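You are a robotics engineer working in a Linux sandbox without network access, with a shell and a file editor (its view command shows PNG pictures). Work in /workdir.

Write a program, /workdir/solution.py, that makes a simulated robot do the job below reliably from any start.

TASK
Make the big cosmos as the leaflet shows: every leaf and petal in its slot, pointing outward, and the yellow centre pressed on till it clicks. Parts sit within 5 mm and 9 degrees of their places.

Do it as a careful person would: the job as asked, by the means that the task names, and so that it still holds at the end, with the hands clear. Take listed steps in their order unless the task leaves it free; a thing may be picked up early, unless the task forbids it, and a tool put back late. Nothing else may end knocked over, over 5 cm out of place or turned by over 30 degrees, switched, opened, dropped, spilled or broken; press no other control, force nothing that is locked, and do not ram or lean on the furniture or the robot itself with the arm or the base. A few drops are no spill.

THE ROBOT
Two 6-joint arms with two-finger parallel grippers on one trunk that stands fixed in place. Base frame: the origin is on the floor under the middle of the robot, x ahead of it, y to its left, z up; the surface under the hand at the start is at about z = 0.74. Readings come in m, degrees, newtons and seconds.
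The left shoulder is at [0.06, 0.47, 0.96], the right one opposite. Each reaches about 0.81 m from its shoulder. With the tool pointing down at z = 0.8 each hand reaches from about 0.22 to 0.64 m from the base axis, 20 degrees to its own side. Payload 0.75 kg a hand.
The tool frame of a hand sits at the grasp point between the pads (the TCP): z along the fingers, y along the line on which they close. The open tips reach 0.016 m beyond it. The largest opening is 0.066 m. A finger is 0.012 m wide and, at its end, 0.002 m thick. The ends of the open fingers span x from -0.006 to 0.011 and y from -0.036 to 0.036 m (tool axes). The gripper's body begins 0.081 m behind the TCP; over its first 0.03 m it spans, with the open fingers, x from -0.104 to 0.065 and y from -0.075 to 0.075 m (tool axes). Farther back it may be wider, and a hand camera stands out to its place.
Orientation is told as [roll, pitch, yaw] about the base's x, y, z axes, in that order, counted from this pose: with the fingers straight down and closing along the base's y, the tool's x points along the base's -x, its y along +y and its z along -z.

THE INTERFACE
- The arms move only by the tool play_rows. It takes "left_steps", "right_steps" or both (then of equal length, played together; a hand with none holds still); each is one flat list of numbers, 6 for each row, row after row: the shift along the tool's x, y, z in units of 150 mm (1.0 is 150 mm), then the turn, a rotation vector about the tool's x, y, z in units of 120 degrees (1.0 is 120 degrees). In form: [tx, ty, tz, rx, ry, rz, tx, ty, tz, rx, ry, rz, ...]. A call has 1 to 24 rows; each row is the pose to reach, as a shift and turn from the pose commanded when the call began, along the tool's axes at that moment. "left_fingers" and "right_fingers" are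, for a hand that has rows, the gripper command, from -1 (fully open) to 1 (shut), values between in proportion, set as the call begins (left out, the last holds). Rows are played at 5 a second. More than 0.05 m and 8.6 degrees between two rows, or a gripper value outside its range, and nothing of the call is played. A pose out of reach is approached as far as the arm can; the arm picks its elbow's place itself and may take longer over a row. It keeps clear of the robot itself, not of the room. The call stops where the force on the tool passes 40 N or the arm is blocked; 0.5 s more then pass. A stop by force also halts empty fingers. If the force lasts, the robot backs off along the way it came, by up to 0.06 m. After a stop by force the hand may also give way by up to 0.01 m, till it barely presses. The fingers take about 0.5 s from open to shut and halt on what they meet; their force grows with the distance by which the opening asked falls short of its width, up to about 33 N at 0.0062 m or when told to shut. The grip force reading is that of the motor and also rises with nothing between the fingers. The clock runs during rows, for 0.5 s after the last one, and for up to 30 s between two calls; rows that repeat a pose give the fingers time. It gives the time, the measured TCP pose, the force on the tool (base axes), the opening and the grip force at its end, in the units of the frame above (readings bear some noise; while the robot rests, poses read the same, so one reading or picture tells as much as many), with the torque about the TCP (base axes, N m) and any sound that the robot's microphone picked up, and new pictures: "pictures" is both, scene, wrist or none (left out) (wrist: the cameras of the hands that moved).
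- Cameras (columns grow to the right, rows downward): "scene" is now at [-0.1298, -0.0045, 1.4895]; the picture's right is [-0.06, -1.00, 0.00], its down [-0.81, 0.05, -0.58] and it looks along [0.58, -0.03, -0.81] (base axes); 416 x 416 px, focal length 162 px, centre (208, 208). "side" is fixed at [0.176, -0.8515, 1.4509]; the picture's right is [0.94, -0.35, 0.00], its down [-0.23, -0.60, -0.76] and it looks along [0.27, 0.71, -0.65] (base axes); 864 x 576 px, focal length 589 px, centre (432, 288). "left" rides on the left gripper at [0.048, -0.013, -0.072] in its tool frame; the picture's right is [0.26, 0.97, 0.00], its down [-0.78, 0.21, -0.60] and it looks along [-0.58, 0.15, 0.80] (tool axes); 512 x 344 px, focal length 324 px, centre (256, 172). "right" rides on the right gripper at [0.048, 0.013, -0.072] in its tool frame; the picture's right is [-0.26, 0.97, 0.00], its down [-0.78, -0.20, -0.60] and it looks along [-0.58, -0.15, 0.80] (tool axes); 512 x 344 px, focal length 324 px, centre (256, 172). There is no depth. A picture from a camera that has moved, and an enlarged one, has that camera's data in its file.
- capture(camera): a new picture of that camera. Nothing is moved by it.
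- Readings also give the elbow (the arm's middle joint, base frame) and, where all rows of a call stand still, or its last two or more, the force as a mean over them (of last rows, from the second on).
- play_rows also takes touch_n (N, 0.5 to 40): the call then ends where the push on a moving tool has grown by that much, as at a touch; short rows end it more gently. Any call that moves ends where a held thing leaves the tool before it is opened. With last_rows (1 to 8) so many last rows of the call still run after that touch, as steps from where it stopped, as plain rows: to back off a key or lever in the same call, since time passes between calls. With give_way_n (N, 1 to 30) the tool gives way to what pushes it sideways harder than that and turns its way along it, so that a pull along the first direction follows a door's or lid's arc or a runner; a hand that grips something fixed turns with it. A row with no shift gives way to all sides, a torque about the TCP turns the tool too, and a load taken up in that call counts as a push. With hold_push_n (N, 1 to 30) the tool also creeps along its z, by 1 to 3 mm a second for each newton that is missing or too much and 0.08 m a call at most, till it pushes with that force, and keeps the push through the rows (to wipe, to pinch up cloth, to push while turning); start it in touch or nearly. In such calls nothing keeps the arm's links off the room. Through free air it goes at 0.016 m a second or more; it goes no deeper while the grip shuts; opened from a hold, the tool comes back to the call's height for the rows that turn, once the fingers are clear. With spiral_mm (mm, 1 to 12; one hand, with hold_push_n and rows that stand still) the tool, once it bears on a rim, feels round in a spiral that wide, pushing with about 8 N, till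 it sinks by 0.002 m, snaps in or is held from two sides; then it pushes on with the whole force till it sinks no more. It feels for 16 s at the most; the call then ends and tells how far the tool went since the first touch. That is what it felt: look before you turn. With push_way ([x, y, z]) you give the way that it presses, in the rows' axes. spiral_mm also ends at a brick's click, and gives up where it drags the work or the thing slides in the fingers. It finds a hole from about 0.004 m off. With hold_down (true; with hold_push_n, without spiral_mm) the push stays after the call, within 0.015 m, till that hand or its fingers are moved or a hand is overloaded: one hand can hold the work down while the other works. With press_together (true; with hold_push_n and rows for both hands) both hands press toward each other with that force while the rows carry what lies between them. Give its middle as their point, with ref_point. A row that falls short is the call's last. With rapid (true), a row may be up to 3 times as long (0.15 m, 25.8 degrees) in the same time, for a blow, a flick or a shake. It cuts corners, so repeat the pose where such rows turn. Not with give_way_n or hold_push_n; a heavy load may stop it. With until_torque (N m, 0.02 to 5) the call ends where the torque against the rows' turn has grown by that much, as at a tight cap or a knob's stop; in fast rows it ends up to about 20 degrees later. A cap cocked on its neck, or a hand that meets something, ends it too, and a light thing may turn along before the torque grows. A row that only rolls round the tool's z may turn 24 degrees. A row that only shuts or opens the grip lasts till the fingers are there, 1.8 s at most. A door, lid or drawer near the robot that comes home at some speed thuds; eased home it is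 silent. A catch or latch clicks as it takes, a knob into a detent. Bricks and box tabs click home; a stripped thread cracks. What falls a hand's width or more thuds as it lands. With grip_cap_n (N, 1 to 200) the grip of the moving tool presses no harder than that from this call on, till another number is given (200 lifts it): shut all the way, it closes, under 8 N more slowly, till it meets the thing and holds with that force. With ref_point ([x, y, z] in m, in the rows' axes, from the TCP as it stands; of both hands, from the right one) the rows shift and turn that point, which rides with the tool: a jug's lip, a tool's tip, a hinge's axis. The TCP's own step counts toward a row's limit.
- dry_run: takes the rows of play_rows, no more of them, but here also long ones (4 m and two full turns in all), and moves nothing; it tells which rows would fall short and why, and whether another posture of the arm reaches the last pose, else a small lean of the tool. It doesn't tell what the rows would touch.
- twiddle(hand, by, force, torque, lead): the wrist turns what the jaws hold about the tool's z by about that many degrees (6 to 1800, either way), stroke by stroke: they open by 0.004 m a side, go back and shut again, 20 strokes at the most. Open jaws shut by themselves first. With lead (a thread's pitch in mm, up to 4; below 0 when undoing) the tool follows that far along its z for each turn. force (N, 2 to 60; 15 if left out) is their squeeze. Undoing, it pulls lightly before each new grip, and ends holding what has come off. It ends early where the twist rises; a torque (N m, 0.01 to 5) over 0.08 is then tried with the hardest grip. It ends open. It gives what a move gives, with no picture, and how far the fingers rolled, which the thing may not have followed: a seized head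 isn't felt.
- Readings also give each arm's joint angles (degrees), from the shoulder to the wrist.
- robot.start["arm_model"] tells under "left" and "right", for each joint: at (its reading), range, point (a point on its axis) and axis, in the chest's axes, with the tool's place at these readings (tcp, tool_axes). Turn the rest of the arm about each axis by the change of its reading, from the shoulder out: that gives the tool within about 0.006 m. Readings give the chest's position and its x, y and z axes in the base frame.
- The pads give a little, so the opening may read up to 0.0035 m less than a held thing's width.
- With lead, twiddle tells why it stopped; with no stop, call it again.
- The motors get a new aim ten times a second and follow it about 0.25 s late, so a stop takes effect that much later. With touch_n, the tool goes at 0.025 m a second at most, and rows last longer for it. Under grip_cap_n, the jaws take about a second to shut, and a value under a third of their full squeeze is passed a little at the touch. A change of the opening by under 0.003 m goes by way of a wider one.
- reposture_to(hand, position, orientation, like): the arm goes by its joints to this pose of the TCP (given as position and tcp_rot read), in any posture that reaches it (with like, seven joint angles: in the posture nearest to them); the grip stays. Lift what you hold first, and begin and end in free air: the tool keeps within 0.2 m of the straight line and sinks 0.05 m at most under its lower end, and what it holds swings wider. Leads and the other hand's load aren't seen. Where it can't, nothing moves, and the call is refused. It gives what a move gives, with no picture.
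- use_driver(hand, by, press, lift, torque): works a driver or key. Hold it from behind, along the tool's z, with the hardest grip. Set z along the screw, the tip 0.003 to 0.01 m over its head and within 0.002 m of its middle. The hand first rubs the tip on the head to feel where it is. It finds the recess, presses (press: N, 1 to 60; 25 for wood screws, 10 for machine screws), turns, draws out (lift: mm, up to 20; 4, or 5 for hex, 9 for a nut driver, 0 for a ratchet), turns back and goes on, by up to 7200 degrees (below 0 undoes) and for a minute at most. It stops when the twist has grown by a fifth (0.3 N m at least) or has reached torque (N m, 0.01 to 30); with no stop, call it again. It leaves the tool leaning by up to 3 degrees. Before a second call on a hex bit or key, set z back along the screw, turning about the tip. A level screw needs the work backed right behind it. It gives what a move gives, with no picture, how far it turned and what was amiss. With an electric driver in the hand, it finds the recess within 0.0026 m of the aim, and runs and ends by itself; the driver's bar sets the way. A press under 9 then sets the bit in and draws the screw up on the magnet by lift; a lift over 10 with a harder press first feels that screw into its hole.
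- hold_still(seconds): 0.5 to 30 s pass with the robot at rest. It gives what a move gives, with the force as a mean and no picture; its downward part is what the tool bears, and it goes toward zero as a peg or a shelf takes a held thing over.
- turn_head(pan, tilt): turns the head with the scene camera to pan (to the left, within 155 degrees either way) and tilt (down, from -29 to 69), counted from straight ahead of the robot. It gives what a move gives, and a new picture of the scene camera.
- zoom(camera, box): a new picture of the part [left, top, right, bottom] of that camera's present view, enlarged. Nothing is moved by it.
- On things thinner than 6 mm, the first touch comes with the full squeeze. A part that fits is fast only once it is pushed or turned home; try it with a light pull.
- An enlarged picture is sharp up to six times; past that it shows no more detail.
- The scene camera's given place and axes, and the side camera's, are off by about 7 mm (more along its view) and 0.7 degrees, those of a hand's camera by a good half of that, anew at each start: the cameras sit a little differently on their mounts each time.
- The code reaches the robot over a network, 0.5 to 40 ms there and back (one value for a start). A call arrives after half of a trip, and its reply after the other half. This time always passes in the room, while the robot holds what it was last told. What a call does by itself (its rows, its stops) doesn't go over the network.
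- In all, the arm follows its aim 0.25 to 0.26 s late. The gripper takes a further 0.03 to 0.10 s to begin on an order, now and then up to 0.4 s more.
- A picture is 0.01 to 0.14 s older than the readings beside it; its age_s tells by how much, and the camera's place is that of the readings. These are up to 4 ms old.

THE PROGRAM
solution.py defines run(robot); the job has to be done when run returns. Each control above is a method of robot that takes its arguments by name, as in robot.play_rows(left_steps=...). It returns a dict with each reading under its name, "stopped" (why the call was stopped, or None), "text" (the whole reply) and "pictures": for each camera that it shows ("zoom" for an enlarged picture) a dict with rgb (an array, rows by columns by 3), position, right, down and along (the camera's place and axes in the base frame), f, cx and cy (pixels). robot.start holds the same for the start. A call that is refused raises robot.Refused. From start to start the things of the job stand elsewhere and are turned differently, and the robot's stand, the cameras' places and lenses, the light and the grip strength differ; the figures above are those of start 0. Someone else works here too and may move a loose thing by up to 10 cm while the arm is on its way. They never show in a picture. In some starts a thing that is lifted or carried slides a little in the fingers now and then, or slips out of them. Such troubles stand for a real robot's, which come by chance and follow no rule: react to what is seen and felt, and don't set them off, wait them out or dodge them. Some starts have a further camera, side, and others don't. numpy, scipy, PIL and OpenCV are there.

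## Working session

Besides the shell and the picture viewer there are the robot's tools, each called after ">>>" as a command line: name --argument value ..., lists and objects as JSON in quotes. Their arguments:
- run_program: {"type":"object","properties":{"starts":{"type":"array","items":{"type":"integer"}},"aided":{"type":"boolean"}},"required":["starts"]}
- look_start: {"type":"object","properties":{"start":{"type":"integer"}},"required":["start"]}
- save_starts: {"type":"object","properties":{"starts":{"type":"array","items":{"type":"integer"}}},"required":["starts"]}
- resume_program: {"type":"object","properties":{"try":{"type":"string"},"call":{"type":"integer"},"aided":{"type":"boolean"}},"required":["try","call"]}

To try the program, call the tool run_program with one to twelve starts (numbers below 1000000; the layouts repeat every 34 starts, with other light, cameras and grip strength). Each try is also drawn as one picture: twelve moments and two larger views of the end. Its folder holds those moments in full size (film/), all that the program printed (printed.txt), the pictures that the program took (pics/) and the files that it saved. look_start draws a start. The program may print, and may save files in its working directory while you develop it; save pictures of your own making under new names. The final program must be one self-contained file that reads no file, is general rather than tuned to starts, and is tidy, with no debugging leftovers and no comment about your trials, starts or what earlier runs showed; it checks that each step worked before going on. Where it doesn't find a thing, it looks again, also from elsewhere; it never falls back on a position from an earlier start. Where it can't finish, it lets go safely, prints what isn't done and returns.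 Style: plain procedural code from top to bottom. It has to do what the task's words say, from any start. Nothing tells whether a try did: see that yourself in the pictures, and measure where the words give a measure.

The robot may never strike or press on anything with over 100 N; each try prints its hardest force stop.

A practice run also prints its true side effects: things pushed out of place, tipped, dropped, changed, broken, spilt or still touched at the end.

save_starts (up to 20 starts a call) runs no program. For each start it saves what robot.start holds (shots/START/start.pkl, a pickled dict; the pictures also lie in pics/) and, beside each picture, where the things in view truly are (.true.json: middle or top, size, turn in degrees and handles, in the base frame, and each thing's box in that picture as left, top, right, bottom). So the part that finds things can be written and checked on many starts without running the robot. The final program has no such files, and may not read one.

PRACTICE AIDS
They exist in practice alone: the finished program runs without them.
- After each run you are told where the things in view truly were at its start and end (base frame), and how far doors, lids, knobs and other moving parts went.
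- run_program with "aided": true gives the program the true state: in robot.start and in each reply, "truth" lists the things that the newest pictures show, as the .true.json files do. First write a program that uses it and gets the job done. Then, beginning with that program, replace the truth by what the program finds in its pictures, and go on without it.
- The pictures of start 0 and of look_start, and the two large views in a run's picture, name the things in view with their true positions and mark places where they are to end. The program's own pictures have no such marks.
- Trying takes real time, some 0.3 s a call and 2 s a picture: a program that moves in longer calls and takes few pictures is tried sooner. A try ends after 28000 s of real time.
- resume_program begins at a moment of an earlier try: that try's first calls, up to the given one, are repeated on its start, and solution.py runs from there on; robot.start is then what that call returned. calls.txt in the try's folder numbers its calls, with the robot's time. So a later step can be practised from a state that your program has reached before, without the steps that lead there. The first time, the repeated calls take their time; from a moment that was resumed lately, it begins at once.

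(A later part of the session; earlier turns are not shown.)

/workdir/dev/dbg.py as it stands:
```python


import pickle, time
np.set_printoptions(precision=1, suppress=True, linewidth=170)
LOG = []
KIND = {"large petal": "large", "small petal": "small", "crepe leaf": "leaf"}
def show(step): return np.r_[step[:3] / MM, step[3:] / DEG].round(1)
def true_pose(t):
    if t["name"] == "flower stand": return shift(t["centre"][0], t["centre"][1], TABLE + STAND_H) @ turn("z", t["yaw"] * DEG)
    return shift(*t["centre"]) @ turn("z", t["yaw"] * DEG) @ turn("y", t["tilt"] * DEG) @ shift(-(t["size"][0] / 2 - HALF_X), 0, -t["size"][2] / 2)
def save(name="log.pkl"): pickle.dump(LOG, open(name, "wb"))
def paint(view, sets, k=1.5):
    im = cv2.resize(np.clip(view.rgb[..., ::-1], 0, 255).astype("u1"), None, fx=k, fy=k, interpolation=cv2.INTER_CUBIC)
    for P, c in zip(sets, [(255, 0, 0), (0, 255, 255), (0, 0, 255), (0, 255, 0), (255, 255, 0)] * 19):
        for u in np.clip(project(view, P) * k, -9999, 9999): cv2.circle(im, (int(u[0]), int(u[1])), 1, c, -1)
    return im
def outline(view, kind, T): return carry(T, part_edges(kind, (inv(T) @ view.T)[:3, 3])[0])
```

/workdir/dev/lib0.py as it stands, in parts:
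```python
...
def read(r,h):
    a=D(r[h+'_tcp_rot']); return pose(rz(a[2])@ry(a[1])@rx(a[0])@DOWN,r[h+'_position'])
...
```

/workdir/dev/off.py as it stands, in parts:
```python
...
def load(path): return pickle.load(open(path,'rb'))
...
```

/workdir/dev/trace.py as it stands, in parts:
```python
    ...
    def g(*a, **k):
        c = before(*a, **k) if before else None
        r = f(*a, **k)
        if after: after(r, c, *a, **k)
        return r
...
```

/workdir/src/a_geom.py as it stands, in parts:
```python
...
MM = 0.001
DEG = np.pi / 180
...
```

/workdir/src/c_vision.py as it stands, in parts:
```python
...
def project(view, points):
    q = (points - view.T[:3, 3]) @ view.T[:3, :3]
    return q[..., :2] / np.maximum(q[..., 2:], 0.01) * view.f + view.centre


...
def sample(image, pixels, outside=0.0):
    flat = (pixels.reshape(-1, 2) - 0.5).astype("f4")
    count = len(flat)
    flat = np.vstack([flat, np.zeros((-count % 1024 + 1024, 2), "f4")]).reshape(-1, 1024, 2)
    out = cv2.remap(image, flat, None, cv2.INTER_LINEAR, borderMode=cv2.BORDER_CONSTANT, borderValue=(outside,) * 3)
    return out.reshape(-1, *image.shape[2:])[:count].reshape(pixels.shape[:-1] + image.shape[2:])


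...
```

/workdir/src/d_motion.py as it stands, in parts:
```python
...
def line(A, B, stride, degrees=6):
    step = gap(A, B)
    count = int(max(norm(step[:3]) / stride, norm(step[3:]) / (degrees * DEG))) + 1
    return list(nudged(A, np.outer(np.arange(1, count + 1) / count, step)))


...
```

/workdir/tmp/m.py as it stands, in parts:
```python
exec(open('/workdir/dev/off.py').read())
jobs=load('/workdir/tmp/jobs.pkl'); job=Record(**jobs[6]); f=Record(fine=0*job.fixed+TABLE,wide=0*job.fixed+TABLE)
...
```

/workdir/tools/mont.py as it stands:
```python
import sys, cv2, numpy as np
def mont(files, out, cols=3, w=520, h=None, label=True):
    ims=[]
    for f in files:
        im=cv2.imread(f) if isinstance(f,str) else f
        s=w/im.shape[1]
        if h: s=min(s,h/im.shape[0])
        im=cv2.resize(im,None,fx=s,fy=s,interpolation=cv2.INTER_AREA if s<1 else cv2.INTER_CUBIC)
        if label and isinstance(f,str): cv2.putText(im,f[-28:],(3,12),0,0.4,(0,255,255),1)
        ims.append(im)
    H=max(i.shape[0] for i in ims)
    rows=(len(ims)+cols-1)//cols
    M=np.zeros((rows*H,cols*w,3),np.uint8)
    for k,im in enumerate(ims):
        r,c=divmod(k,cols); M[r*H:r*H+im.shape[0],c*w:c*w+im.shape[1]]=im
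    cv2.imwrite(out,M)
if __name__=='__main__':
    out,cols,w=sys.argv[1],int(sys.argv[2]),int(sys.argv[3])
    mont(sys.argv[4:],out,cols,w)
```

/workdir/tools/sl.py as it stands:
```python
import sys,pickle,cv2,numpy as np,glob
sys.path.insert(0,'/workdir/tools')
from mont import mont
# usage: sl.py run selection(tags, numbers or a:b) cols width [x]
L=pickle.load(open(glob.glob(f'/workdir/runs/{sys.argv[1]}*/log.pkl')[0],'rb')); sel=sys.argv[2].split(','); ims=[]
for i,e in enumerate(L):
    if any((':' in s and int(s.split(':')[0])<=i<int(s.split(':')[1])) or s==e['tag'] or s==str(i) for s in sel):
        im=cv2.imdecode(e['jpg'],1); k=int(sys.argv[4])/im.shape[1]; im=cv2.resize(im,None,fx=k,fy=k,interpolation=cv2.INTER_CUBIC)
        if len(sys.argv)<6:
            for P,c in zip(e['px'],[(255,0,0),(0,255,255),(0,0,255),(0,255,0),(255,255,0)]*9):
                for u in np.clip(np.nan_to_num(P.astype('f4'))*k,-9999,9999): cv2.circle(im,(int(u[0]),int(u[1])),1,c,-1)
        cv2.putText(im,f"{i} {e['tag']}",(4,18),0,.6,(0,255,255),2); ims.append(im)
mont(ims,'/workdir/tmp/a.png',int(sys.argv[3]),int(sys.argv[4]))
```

```bash
cd /workdir; for s in 0 2; do echo == $s; awk '/INSERT centre/{p=1} p' runs/024_start$s/dev.txt | cut -c1-300; done; python tools/sl.py 024_start0 peg,dome 4 400
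```

```text
== 0
[226s/148] INSERT centre 0 w0.531 held #30 1.0  d [ 0.1  0.  -0.1  0. ]  stand #31 0.94 tr1.79 [ 1.9 -4.4 -2.9 -0.3] tw[ 3.3 -0.   1.4] held #32 1.0  d [ 0.  -0.  -0.1  0.2]  stand #33 0.99  [-0.4 -1.  -0.1 -0.2]  held #34 1.0  d [-0.   0.1  0.1 -0. ]  stand #35 0.96  [ 0.5  1.2 -0.   0.1]  sunk [-1
 0.008 [-1.2  0.8 -5.2] ['right_force: [2.0, 2.9, 1.0]']

      [[ ['heard: snap'] aim [  57.6   37.5   66.1  -15.6   66.4 -127.1] lag [ 0.2  0.1  1.  -0.3 -1.4  0.7] sag [ 0.  -1.1  0.4 -0.2 -1.   0.4] ]] 
 0.012 [-1.   0.7 -6.6] ['right_force: [-2.3, -1.3, 10.5]', 'heard: snap']
stand #36 0.96 tr1.67 [-2.3 -0.  -1.9 -0.2] tw[ 3.1 -0.2  1.4] stand #38 0.91  [ 0.1  0.2  0.2 -0.1]  stand #40 0.97 tr1.75 [-3.6  2.2 -0.4  0.2] tw[ 2.9 -0.2  1.6] stand #42 0.71  [-0.2 -0.3 -0.2 -0. ]  stand #44 0.99 tr1.71 [ 1.  -4.3 -5.5 -0.1] tw[ 3.4 -0.1  1.2] stand #46 0.95  [ 0.2  0.4  0.3 -
[297s/197] END 
== 2
[276s/187] INSERT centre 0 w0.542 held #39 0.88  d [ 0.2  0.  -0.1  0. ]  stand #40 0.97 tr2.03 [-3.2 -2.5 -2.   0.6] tw[ 1.1  0.4 -2.2] held #41 0.88  d [-0.  -0.   0.  -0.1]  stand #42 1.0  [-0.6  0.8 -0.   0.1]  held #43 0.88  d [0.  0.  0.1 0. ]  stand #44 0.98  [ 0.4 -0.8 -0.2 -0.1]  sunk [0.3 
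 0.008 [ 1.6  0.2 -4.7] ['left_force: [4.7, -3.6, 3.0]']

      [[ ['heard: snap'] aim [ -36.9   39.2   60.4   -0.6   78.9 -127.4] lag [-0.  -0.3  1.7  0.4 -1.1 -0.3] sag [-0.1 -1.5  1.2  0.1 -1.  -0.3] ]] 
 0.012 [ 1.6  0.9 -6.3] ['left_force: [5.4, -4.1, 6.7]', 'heard: snap']
stand #45 0.97 tr2.34 [-0.1  1.  -0.1  0. ] tw[ 1.5  0.4 -2.2] stand #47 0.97  [ 0.3  0.1 -0.   0. ]  stand #49 0.96 tr1.77 [ 1.   0.9  0.7 -0.3] tw[ 1.9  0.3 -2.3] stand #51 0.94  [-0.1  0.2 -0.1  0. ]  stand #53 0.97 tr1.52 [ 1.5  1.7  0.2 -0.3] tw[ 2.3  0.5 -2.5] stand #55 0.96  [-0.  0. -0. -0.]
[355s/241] END 
```

View /workdir/tmp/a.png

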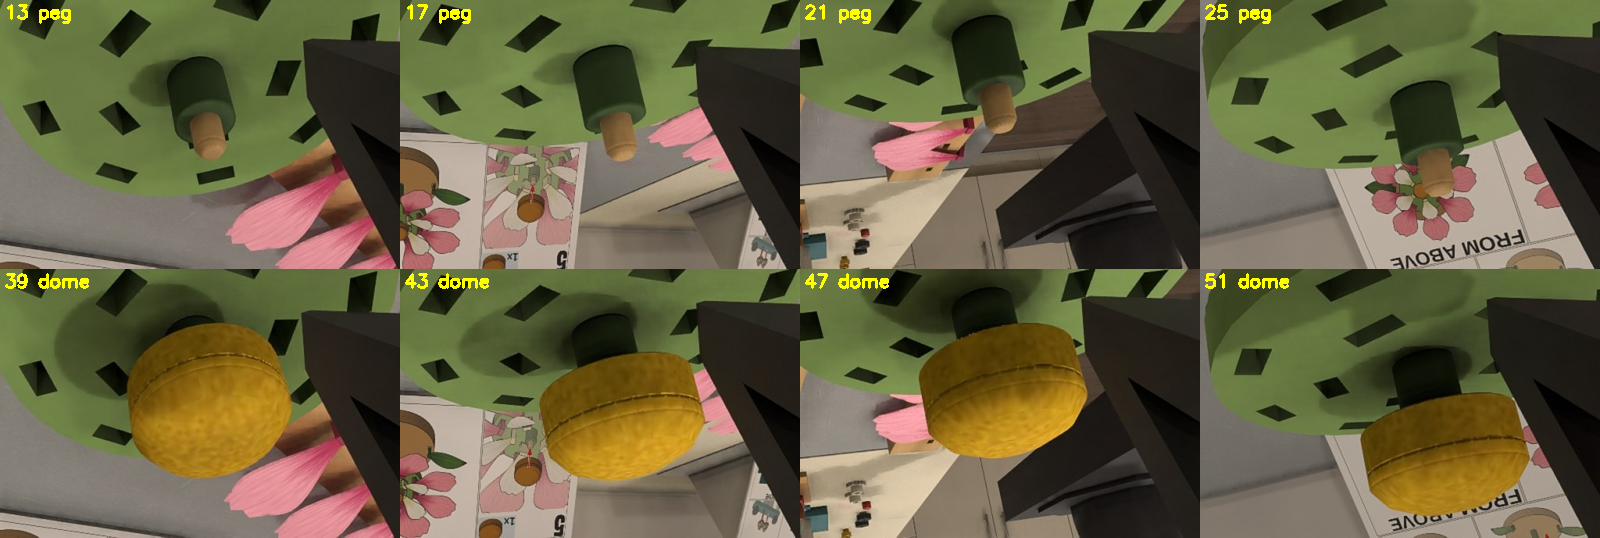

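```bash
cd /workdir; cat dev/off.py; cat > dev/cal11.py <<'EOF'
exec(open('/workdir/dev/off.py').read())
ims=[]
for tag,name in (("dome","centre"),("peg","wood")):
  for s in (0,2):
    L=[e for e in pickle.load(open(f'/workdir/runs/024_start{s}/log.pkl','rb')) if e['tag']==tag]
    r,z=np.meshgrid(np.arange(0,24,.1),np.arange(50,10,-.1)); a=np.arange(0,360,6)*DEG
    P=np.stack([r[...,None]*np.cos(a),r[...,None]*np.sin(a),z[...,None]+0*a],-1)*MM
    tot=0;cnt=0
    for e in L:
        v=Record(T=e['cam'],f=e['f'],centre=e['centre']); g=np.log(e['rgb']+6.)
        m=((g[...,0]-g[...,2]>1.1)&(g[...,0]>g[...,1]+.03) if tag=="dome" else (g[...,0]-g[...,1]>.08)&(g[...,1]-g[...,2]>.15)).astype('f4')
        u=project(v,P); c=sample(e['clear'].astype('f4'),u)
        tot=tot+(((1-sample(m,u))*c).sum(-1)>1.5); cnt+=1
    im=(255*(1-tot/cnt)).astype('u1'); im=cv2.cvtColor(cv2.resize(im,None,fx=1.5,fy=1.5),cv2.COLOR_GRAY2BGR)
    for k in range(10,50,5): cv2.line(im,(0,(50-k)*15),(360,(50-k)*15),(0,0,255)); cv2.putText(im,str(k),(330,(50-k)*15-2),0,.4,(0,255,255))
    for k in range(0,24,5): cv2.line(im,(k*15,0),(k*15,600),(0,0,255))
    ims.append(im)
    f=1-tot/cnt
    print(tag,s,len(L),[(round(zz,1),round(r[0][(f[i]>.55)].max(),1)) for i,zz in enumerate(z[:,0]) if i%10==0 and (f[i]>.55).any()])
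cv2.imwrite('/workdir/tmp/a.png',np.hstack(ims))
EOF
python dev/cal11.py | sed 's/np.float64//g'
```

```text
import glob,sys,json
sys.path.insert(0,'/workdir/tools')
from mont import mont
for f in sorted(glob.glob('/workdir/src/*.py'))+['/workdir/dev/dbg.py']: exec(compile(open(f).read(),f,'exec'))
def load(path): return pickle.load(open(path,'rb'))
MOS=(0,1,2,5,6,7,9,11,13,15,16,18)
def mosaic(s):
    p=load(f'/workdir/runs/013_start{s}/log.pkl')[0]['picture']
    class R:
        k=0
        def zoom(self,**kw): self.k+=1; return {'pictures':{'zoom':{**p,'rgb':p['rgb'][:,416*self.k-416:416*self.k]}}}
    return scene_view(Record(robot=R(),boxes=[0]*4))
def truth(s):
    t=json.load(open(f'/workdir/shots/{s}/pics/000_scene.true.json')); return t['things'] if isinstance(t,dict) else t
def fake_job():
    arms=[Record(name=n,side=s,shoulder=np.array([.06,.47*s,.96]),kind=None,offset=np.zeros(3)) for n,s in (('left',1),('right',-1))]
    return Record(arms=arms,filled={k:np.zeros(len(v),bool) for k,v in SLOTS.items()},stand=None,parts=[],ghosts=[],cells=None,tumbled=False,goal=None)
def map_image(job,k=2):
    H=piled(job.fixed,[carry(job.stand,BASE)]+stand_pieces(job.stand,job.filled)+[q for p in job.parts for q in pieces_at(p.kind,p.pose)])
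    im=cv2.applyColorMap(np.clip(((H-TABLE)/.16)**.6*255,0,255).astype('u1'),cv2.COLORMAP_TURBO); im[job.cells==VOID]=0
    return cv2.resize(im[::-1,::-1],None,fx=k,fy=k,interpolation=cv2.INTER_NEAREST)[25*k:-25*k,50*k:-50*k].copy()
dome 0 4 [((40.0), (3.9)), ((39.0), (7.7)), ((38.0), (10.2)), ((37.0), (12.6)), ((36.0), (14.8)), ((35.0), (16.0)), ((34.0), (16.9)), ((33.0), (17.8)), ((32.0), (18.5)), ((31.0), (19.2)), ((30.0), (19.2)), ((29.0), (19.2)), ((28.0), (19.2)), ((27.0), (19.2)), ((26.0), (19.2)), ((25.0), (19.2)), ((24.0), (19.2)), ((23.0), (19.2)), ((22.0), (19.2)), ((21.0), (19.3)), ((20.0), (19.2)), ((19.0), (19.3)), ((18.0), (19.2)), ((17.0), (18.0)), ((16.0), (15.8)), ((15.0), (13.7)), ((14.0), (11.6)), ((13.0), (9.5)), ((12.0), (7.5)), ((11.0), (5.3))]
dome 2 5 [((41.0), (0.0)), ((40.0), (3.7)), ((39.0), (7.4)), ((38.0), (10.0)), ((37.0), (12.3)), ((36.0), (14.6)), ((35.0), (15.8)), ((34.0), (16.7)), ((33.0), (17.5)), ((32.0), (18.3)), ((31.0), (19.1)), ((30.0), (19.2)), ((29.0), (19.2)), ((28.0), (19.2)), ((27.0), (19.2)), ((26.0), (19.2)), ((25.0), (19.2)), ((24.0), (19.2)), ((23.0), (19.3)), ((22.0), (19.3)), ((21.0), (19.3)), ((20.0), (19.3)), ((19.0), (19.3)), ((18.0), (19.2)), ((17.0), (18.4)), ((16.0), (16.8)), ((15.0), (15.1)), ((14.0), (13.3)), ((13.0), (11.5)), ((12.0), (9.6)), ((11.0), (7.8))]
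peg 0 4 [((27.0), (2.5)), ((26.0), (3.3)), ((25.0), (3.9)), ((24.0), (4.0)), ((23.0), (3.9)), ((22.0), (3.8)), ((21.0), (3.8)), ((20.0), (3.8)), ((19.0), (3.8)), ((18.0), (3.8)), ((17.0), (3.8)), ((16.0), (2.1))]
peg 2 5 [((27.0), (2.1)), ((26.0), (3.1)), ((25.0), (3.7)), ((24.0), (3.8)), ((23.0), (3.8)), ((22.0), (3.8)), ((21.0), (3.8)), ((20.0), (3.8)), ((19.0), (3.8)), ((18.0), (3.9)), ((17.0), (3.9)), ((16.0), (2.3))]
```

View /workdir/tmp/a.png

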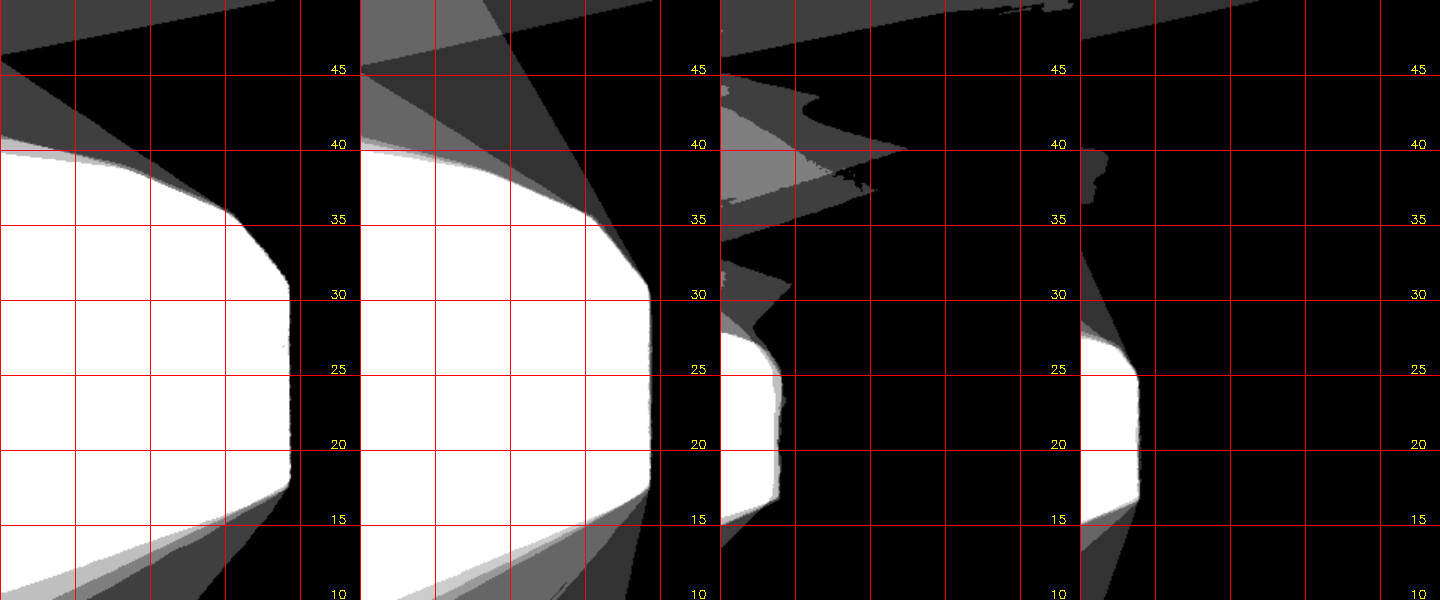

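```bash
cd /workdir; cut -c1-330 runs/022_start5/dev.txt | grep -v '^$' | head -40; echo; cut -c1-250 runs/022_start6/dev.txt | grep -v '^$' | head -32
```

```text
[48s/9] SURVEY #0 stand [564. 106.] -25 le1.01 le0.88 la1.00 la0.96 la0.95 la0.94 la0.92 la0.92 la0.89 la0.84 sm0.98 sm0.96 sm0.92 sm0.81 sm0.79 ce0.76
[51s/9] SLIDE to [515.  76.] -98 stand #1 0.99 tr2.51 [11.1  6.1  6.3  0. ] tw[2.7 1.5 1. ] stand #2 0.9 tr2.29 [-1.   1.4 -3.8  0.3] tw[2.8 1.1 0.9] at [0.4 0.4 1.5] shut15.5 
[115s/60] SURVEY #3 stand [519.  82.] -85 le1.01 le0.90 la0.99 la0.96 la0.94 la0.94 la0.94 la0.93 la0.83 la0.83 sm0.99 sm0.97 sm0.90 sm0.81 sm0.79 ce0.76
[116s/60] TAKE right leaf [ 460. -190.] tilt3 grip 20f[33.  0. 37.] askew0 cost0.33 w0.589 
  !! the stand is not where it was seen [0.76, 0.62] {'stand': 0.15, 'part': 0.3, 'track': 0.59} #4
[153s/90] SURVEY #5 stand [579. 132.] -85 le1.00 le0.90 la0.99 la0.96 la0.95 la0.94 la0.92 la0.91 la0.84 la0.81 sm0.97 sm0.92 sm0.91 sm0.80 sm0.80 ce0.98
[157s/90] SLIDE to [514.  76.] -98 stand #6 0.94 tr2.61 [-0.5  0.7 -1.7  0.2] tw[2.6 1.1 1.2] stand #7 0.97 tr2.16 [1.  1.3 0.1 0. ] tw[2.7 1.1 1.2] at [0.4 0.8 0.8] shut15.6 
[208s/135] SURVEY #8 stand [519.  86.] -96 le1.00 le0.90 la0.99 la0.95 la0.95 la0.94 la0.91 la0.91 la0.86 la0.81 sm0.99 sm0.96 sm0.91 sm0.79 sm0.79 ce0.98
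[209s/135] TAKE right leaf [ 460. -190.] tilt4 grip 20f[33.  0. 37.] askew0 cost0.30 w0.591 stand #9 0.92 tr2.03 [13.9  3.7 -2.1 -0.1] tw[-0.2 -1.2 -3.6] see #10 [0.88] [ 4. -1.  1.  0. -1. -0.] fol #11 0.94 [-1.  1.  1. -0.  1. -0.] fol #12 0.94 [-0.  0.  0.  0. -0.  0.] at [0.7 0.2 1.2] shut38.9 held #13 0.86 18f[33.   0.2 34.
[241s/174] INSERT leaf 0 w0.565 held #14 0.83  d [ 0.  -0.1 -0.1 -0. ]  stand #15 0.96 tr1.87 [-0.2 -1.1  1.3 -0.2] tw[ 0.1 -1.5 -3.6] held #16 0.83  d [ 0.1  0.1 -0.   0.1]  stand #18 0.76  [-0.3  1.4 -0.3 -0.1]  held #19 0.83  d [-0.2  0.1  0.1 -0.1]  stand #20 0.75  [-0.1 -0.1  0.   0. ]  
    PUSH from [ 2.4 -1.   5.1] T[ 1.1 -0.1  6.7  0.   1.  -0. ] sunk [ 2.  -0.5 -5.4] 7x held #21 0.86  d [-0.3 -0.2 -0.3 -0.5]  held #22 0.88  d [ 0.1 -0.  -0.   0.1]  held #23 0.88  d [1.1 0.1 0.2 1.1]  => True [ -0.4   1.  -13.9] T[ -1.1   0.8 -12.    0.    0.   -0. ] stand #24 0.86  [ 0.7  0.7 -0.2  0.4]  SEAT #25 0.94 [ 0.8
  !! no leaf part can be taken as things stand [0.88] {'stand': 0.86, 'part': 0.94, 'track': 1.87} #26
[330s/211] SURVEY #27 stand [519.  87.] -96 le0.95 la0.99 la0.96 la0.95 la0.94 la0.94 la0.93 la0.93 la0.86 sm1.00 sm0.96 sm0.91 sm0.80 sm0.77 ce0.98
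[331s/211] TAKE left large [534. 275.] tilt28 grip -24[-2.  0. 20.] askew0 cost1.07 w0.538 see #28 [0.55, 0.37] [  9.   3.  16.  -1.  14. -13.] 
[351s/233] TAKE left large [534. 290.] tilt42 grip -34[-1.5  0.  20. ] askew0 cost0.91 w0.551 see #29 [0.62] [  3. -12.  -4.   0.  -2.  19.] fol #30 0.97 [ -7.   1. -15.   2. -12.  -5.] fol #31 0.88 [ 0.  2. -1.  0. -0.  0.] at [-0.5  1.  -0.9] shut10.6 held #32 0.87 -34[-1.3 -0.2 21.1] d [ 0.3  0.6 -0.1  0.3]  
[372s/248] SET DOWN [550. 325. 741.] 30
[384s/257] TAKE left small [356. 128.] tilt46 grip -62[ 1.2  0.  19. ] askew0 cost1.22 w0.429 see #33 [1.02, 0.53] [ 3. -6.  3. -1. -0.  0.] fol #34 0.96 [-7.  3. -7.  1.  1. -0.] fol #35 0.9 [ 0.  0. -0.  0.  0.  0.] at [-0.4 -0.  -0.5] shut11.0 held #36 1.0 -62[ 0.8 -0.1 19.7] d [-0.1 -0.1  0.2 -0.1]  
[406s/274] SET DOWN [350. 100. 742.] 90
[422s/285] SLIDE to [513. 204.] -102 stand #37 0.99 tr2.64 [-0.1  0.7  4.8  0. ] tw[2.7 1.6 1. ] stand #38 0.92 tr2.17 [-0.3 -1.3 -1.4  0.1] tw[2.8 1.2 1.1] at [ 0.3 -0.6 -0.8] shut15.9 
[471s/309] SURVEY #39 stand [509. 200.] -106 le0.91 la1.00 la0.94 la0.94 la0.93 la0.93 la0.91 la0.80 la0.78 sm0.99 sm0.99 sm0.97 sm0.80 sm0.80 ce0.98
[472s/309] TAKE right leaf [489. -39.] tilt32 grip -14[-2.4  0.  20. ] askew0 cost1.35 w0.553 see #40 [0.95] [ 4. -1. -2.  1. -2.  0.] fol #41 0.9 [-0. -0. -0.  0.  0. -0.] fol #42 0.89 [ 0.  0. -0. -0.  0.  0.] at [ 0.8 -0.5 -0.5] shut11.0 held #43 1.0 -15[-2.5 -0.3 20.3] d [-0.3  0.5 -0.5  0.6]  
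[506s/342] SET DOWN [450. -25. 741.] 180
[524s/352] TAKE left leaf [450. -25.] tilt22 grip 5f[33.  0. 37.] askew0 cost0.12 w0.555 see #44 [0.67] [  2. -15.   5.   1.  -8.  -8.] 
  !! the leaf part was lost from sight [0.67] {'stand': 0.99, 'part': 0.25, 'track': 2.81} #45
[576s/384] SURVEY #46 stand [509. 200.] -106 le0.74 la1.01 la0.95 la0.94 la0.93 la0.91 la0.91 la0.82 la0.80 sm0.99 sm0.98 sm0.96 sm0.86 sm0.79 ce0.98
[577s/384] TAKE left leaf [442. -31.] tilt19 grip 20f[33.  0. 37.] askew0 cost0.78 w0.563 see #47 [0.69] [ 10.  -5.  -4. -15.  -9.  -1.] 
[596s/407] TAKE left leaf [446. -39.] tilt26 grip 12f[33.  0. 37.] askew0 cost0.24 w0.523 see #48 [0.7] [ 10.  -4. -13.  -1.   2.  -0.] 
  !! the leaf part was lost from sight [0.7] {'stand': 0.99, 'part': 0.38, 'track': 2.81} #49
[640s/426] SURVEY #50 stand [509. 200.] -106 le0.74 la0.99 la0.95 la0.94 la0.93 la0.93 la0.92 la0.84 la0.78 sm1.00 sm0.98 sm0.97 sm0.86 sm0.81 ce0.76
[642s/426] TAKE left leaf [442. -35.] tilt15 grip 20f[33.  0. 37.] askew0 cost0.90 w0.540 see #51 [0.69] [ 10.  -5. -10.   5.  -1.  -2.] fol #52 0.46 [ 2.  4. -9.  3. -4. -3.] fol #53 0.31 [ 0. -0.  4.  5. -2. -0.] 
  !! something is in the left hand's way [0.69] {'stand': 0.99, 'part': 0.31, 'track': 2.81} #54
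[711s/470] SURVEY #55 stand [509. 200.] -106 le0.43 la1.00 la0.94 la0.94 la0.93 la0.91 la0.91 la0.91 la0.84 sm0.99 sm0.98 sm0.96 sm0.88 sm0.76 ce0.98
[712s/470] TAKE right leaf [374. -34.] tilt43 grip -62[ 1.2  0.  19. ] askew0 cost1.89 w0.524 
  !! the leaf part is not where it was seen [0.34] {'stand': 0.99, 'part': 0.13, 'track': 2.82} #56
[752s/501] SURVEY #57 stand [509. 200.] -106 la0.97 la0.96 la0.94 la0.94 la0.93 la0.93 la0.90 la0.81 sm0.99 sm0.97 sm0.95 sm0.80 sm0.73 ce0.98Traceback (most recent call last):
  File "solution.py", line 1758, in run
    try: _run(robot)
         ~~~~^^^^^^^
  File "solution.py", line 1657, in run
    step(job)

[56s/8] SURVEY #0 stand [507.  96.] 144 le1.01 le0.97 la0.95 la0.95 la0.95 la0.94 la0.94 la0.93 la0.93 la0.93 sm1.00 sm0.99 sm0.98 sm0.96 sm0.95 ce0.79
[62s/8] SLIDE to [472.  71.] -119 stand #1 0.88 tr2.48 [-4.  -8.2  2.5 -0. ] tw[-3.4  0.4 -3.9] stand #2 0.9 tr2.25 [-3.6  1.6 -8.4 -0.4] tw[-3.8 -0.8 -3.4] at [-1.  -0.4 -0.5] shut15.5 
[135s/61] SURVEY #3 stand [471.  78.] -152 le1.00 le0.98 la0.95 la0.95 la0.94 la0.94 la0.94 la0.94 la0.92 la0.85 sm1.00 sm0.99 sm0.98 sm0.96 sm0.96 ce0.78
[137s/61] SLIDE to [463.  82.] -109 stand #4 0.85 tr2.70 [-0.1  3.3 -3.9 -0.4] tw[-3.7 -0.4 -3.7] stand #5 0.92 tr2.06 [-0.9 -1.2 -0.8  0.1] tw[-3.6 -0.8 -3.7] at [-0.2  0.7  0.1] shut15.4 
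[195s/107] SURVEY #6 stand [460.  85.] -111 le1.01 le1.00 la0.95 la0.95 la0.95 la0.93 la0.93 la0.93 la0.92 la0.85 sm0.99 sm0.99 sm0.96 sm0.96 sm0.95 ce0.77
[196s/107] TAKE right leaf [ 347. -360.] tilt35 grip -34[-1.5  0.  20. ] askew0 cost1.04 w0.293 stand #7 0.96 tr2.29 [-6.1 -2.5  1.3  0. ] tw[-1.   0.9  1.2] see #8 [1.02] [ 1. -4. -1. -1. -0. -1.] fol #9 0.95 [-1.  0. -2. -0.  0.  0.] fol #10 0.98 [
[230s/147] SET DOWN [ 350. -350.  741.] 90
[249s/163] TAKE right leaf [ 350. -350.] tilt22 grip 12f[33.  0. 37.] askew0 cost0.13 w0.404 see #12 [0.92] [ 0.  3.  1. -6. -0.  1.] fol #13 0.93 [-4. -1. -5.  6.  0. -1.] fol #14 0.9 [-0.  0.  0.  0. -0. -0.] at [ 1.  -0.8  0.1] shut39.2 held #15 0
[272s/183] INSERT leaf 0 w0.543 held #16 0.84  d [ 0.   0.2  0.  -0. ]  stand #17 0.95 tr2.00 [-0.6  0.2 -0.   0. ] tw[-1.1  1.   1.2] held #18 0.84  d [-0.1 -0.1  0.1 -0. ]  stand #20 0.9  [ 0.6 -0.2  0.3  0.1]  held #21 0.86  d [ 0.  0. -0.  0.]  s
    PUSH from [-0.2 -1.1 10.5] T[-1. -0. 11.  0.  0.  0.] sunk [ 0.2  0.2 -0.8] 1x held #23 0.86  d [-0. -0.  0. -0.]  held #24 0.86  d [ 0.  0.  0. -0.]  held #25 0.86  d [ 0.3 -0.1  0.1  0.3]  => True [ -1.3  -0.6 -13.5] T[ -0.4  -0.8 -12.    0.   
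  !! no leaf part can be taken as things stand [0.92] {'stand': 0.91, 'part': 0.92, 'track': 2.0} #28
[357s/215] SURVEY #29 stand [461.  86.] -111 le1.01 la0.95 la0.95 la0.94 la0.94 la0.93 la0.93 la0.93 la0.92 sm0.99 sm0.98 sm0.97 sm0.96 sm0.95 ce0.79
[357s/215] SLIDE to [463.  86.] -109 stand #30 0.89 tr2.63 [ 1.1 -0.2  1.9 -0.4] tw[-4.1  0.2 -3.5] stand #31 0.84 tr2.39 [-2.   2.9 -7.2 -0.3] tw[-3.7 -0.8 -3.4] at [ 0.2  0.8 -0. ] shut15.4 
[426s/263] SURVEY #32 stand [463.  90.] -108 le1.00 la0.96 la0.95 la0.95 la0.93 la0.93 la0.92 la0.85 la0.79 sm0.99 sm0.98 sm0.97 sm0.96 sm0.96 ce0.80
  !! no leaf part can be taken as things stand [0.8, 0.55] {'stand': 0.99, 'part': 0.3, 'track': 2.83} #33
[467s/263] SURVEY #34 stand [463.  90.] -108 le1.00 la0.95 la0.95 la0.94 la0.93 la0.93 la0.92 la0.92 la0.91 sm1.00 sm0.97 sm0.97 sm0.97 sm0.95 ce0.79
[467s/263] SLIDE to [465.  85.] -104 stand #35 0.83 tr2.64 [ 1.4 -0.3  1.8 -0.5] tw[-4.  -0.1 -3.4] stand #36 0.88 tr2.39 [-2.5  3.3 -7.3 -0.1] tw[-3.9 -0.8 -3.4] at [-0.4 -0.  -0.8] shut15.9 
[548s/328] SURVEY #37 stand [465.  86.] -103 le1.00 la0.95 la0.95 la0.94 la0.93 la0.93 la0.93 la0.92 la0.77 sm0.99 sm0.99 sm0.98 sm0.96 sm0.95 ce0.76
  !! no leaf part can be taken as things stand [0.76, 0.57] {'stand': 0.99, 'part': 0.27, 'track': 2.8} #38
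[591s/328] SURVEY #39 stand [465.  86.] -103 le1.02 la0.95 la0.95 la0.94 la0.94 la0.93 la0.93 la0.92 la0.86 sm1.00 sm0.99 sm0.98 sm0.97 sm0.95 ce0.76
[591s/328] SLIDE to [466. 158.] -104 stand #40 0.89 tr2.62 [ 1.  -0.6  2.2 -0.6] tw[-4.1 -0.1 -3.5] stand #41 0.88 tr2.35 [-2.   3.2 -7.8  0. ] tw[-3.8 -0.7 -3.5] at [-0.5  0.  -1.3] shut15.6 
[671s/400] SURVEY #42 stand [462. 154.] -106 le1.01 la0.95 la0.95 la0.94 la0.93 la0.93 la0.93 la0.90 la0.85 sm0.99 sm0.99 sm0.96 sm0.96 sm0.96 ce0.76
[672s/400] TAKE right leaf [672. -70.] tilt36 grip -0[-2.5  0.  20. ] askew34 cost2.61 w0.581 see #43 [0.88] [-19. -15.  18.   7.   2.  15.] 
[693s/426] TAKE right leaf [656. -73.] tilt43 grip -24[-2.  0. 20.] askew34 cost2.24 w0.588 see #44 [0.9] [ -7. -11.  11.   1.  -1.   0.] 
  !! the leaf part was lost from sight [0.9] {'stand': 1.0, 'part': 0.44, 'track': 2.84} #45
[746s/447] SURVEY #46 stand [462. 154.] -106 le1.01 la0.96 la0.95 la0.94 la0.93 la0.93 la0.92 la0.79 la0.79 sm0.98 sm0.97 sm0.97 sm0.96 sm0.96 ce0.78
[747s/447] TAKE right leaf [673. -70.] tilt36 grip -0[-2.5  0.  20. ] askew34 cost2.92 w0.582 see #47 [0.9] [-17. -14.  16.   7.   1.  14.] 
[768s/473] TAKE right leaf [658. -73.] tilt43 grip -14[-2.4  0.  20. ] askew34 cost2.61 w0.586 see #48 [0.88] [ -8. -11.  12.   1.  -0.   1.] fol #49 0.91 [ 26.   7. -14.  -9.  -2. -17.] fol #50 0.87 [-1.  3. -1. -1.  0. -0.] at [-0.3 -0.4 -0.3] shut
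[790s/492] SET DOWN [ 525. -150.  742.] 120
[810s/508] TAKE left leaf [ 525. -150.] tilt34 grip 12f[33.  0. 37.] askew0 cost0.26 w0.578 see #52 [0.88] [-7. -3. -6. -1.  1. -1.] fol #53 0.91 [-3. -2. -2. -0. -0.  0.] fol #54 0.94 [ 0. -0. -0.  0.  0. -0.] at [-0.3  0.7 -0.8] shut38.8 held #55 0
[836s/532] INSERT leaf 1 w0.427 held #56 0.88  d [-0.2 -0.1  0.1 -0.1]  stand #57 0.95 tr1.87 [ 3.8  7.2 -1.  -0.3] tw[-3.9 -0.8 -3.7] held #58 0.88  d [ 0.1  0.  -0.   0.1]  stand #60 0.67  [-1.4 -2.3  0.2  0.3]  held #61 0.88  d [ 0.1  0.  -0.1  0.
    PUSH from [ 0.7 -1.1  9.3] T[ 0.1 -1.2 10.   0.   0.  -0. ] sunk [ 0.9  0.8 -3.3] 1x held #63 0.86  d [-0.  0. -0. -0.]  held #64 0.86  d [ 0. -0. -0.  0.]  held #65 0.91  d [-3.5 -0.1 -1.8 -4. ]  => True [ -0.2  -0.4 -13.5] T[  0.3  -1.3 -12.3  
```

```bash
cd /workdir; python tools/sl.py 022_start5 survey 2 960; cp tmp/a.png tmp/b.png; python tools/sl.py 022_start5 36:57 5 384
```

```text
(no output)
```

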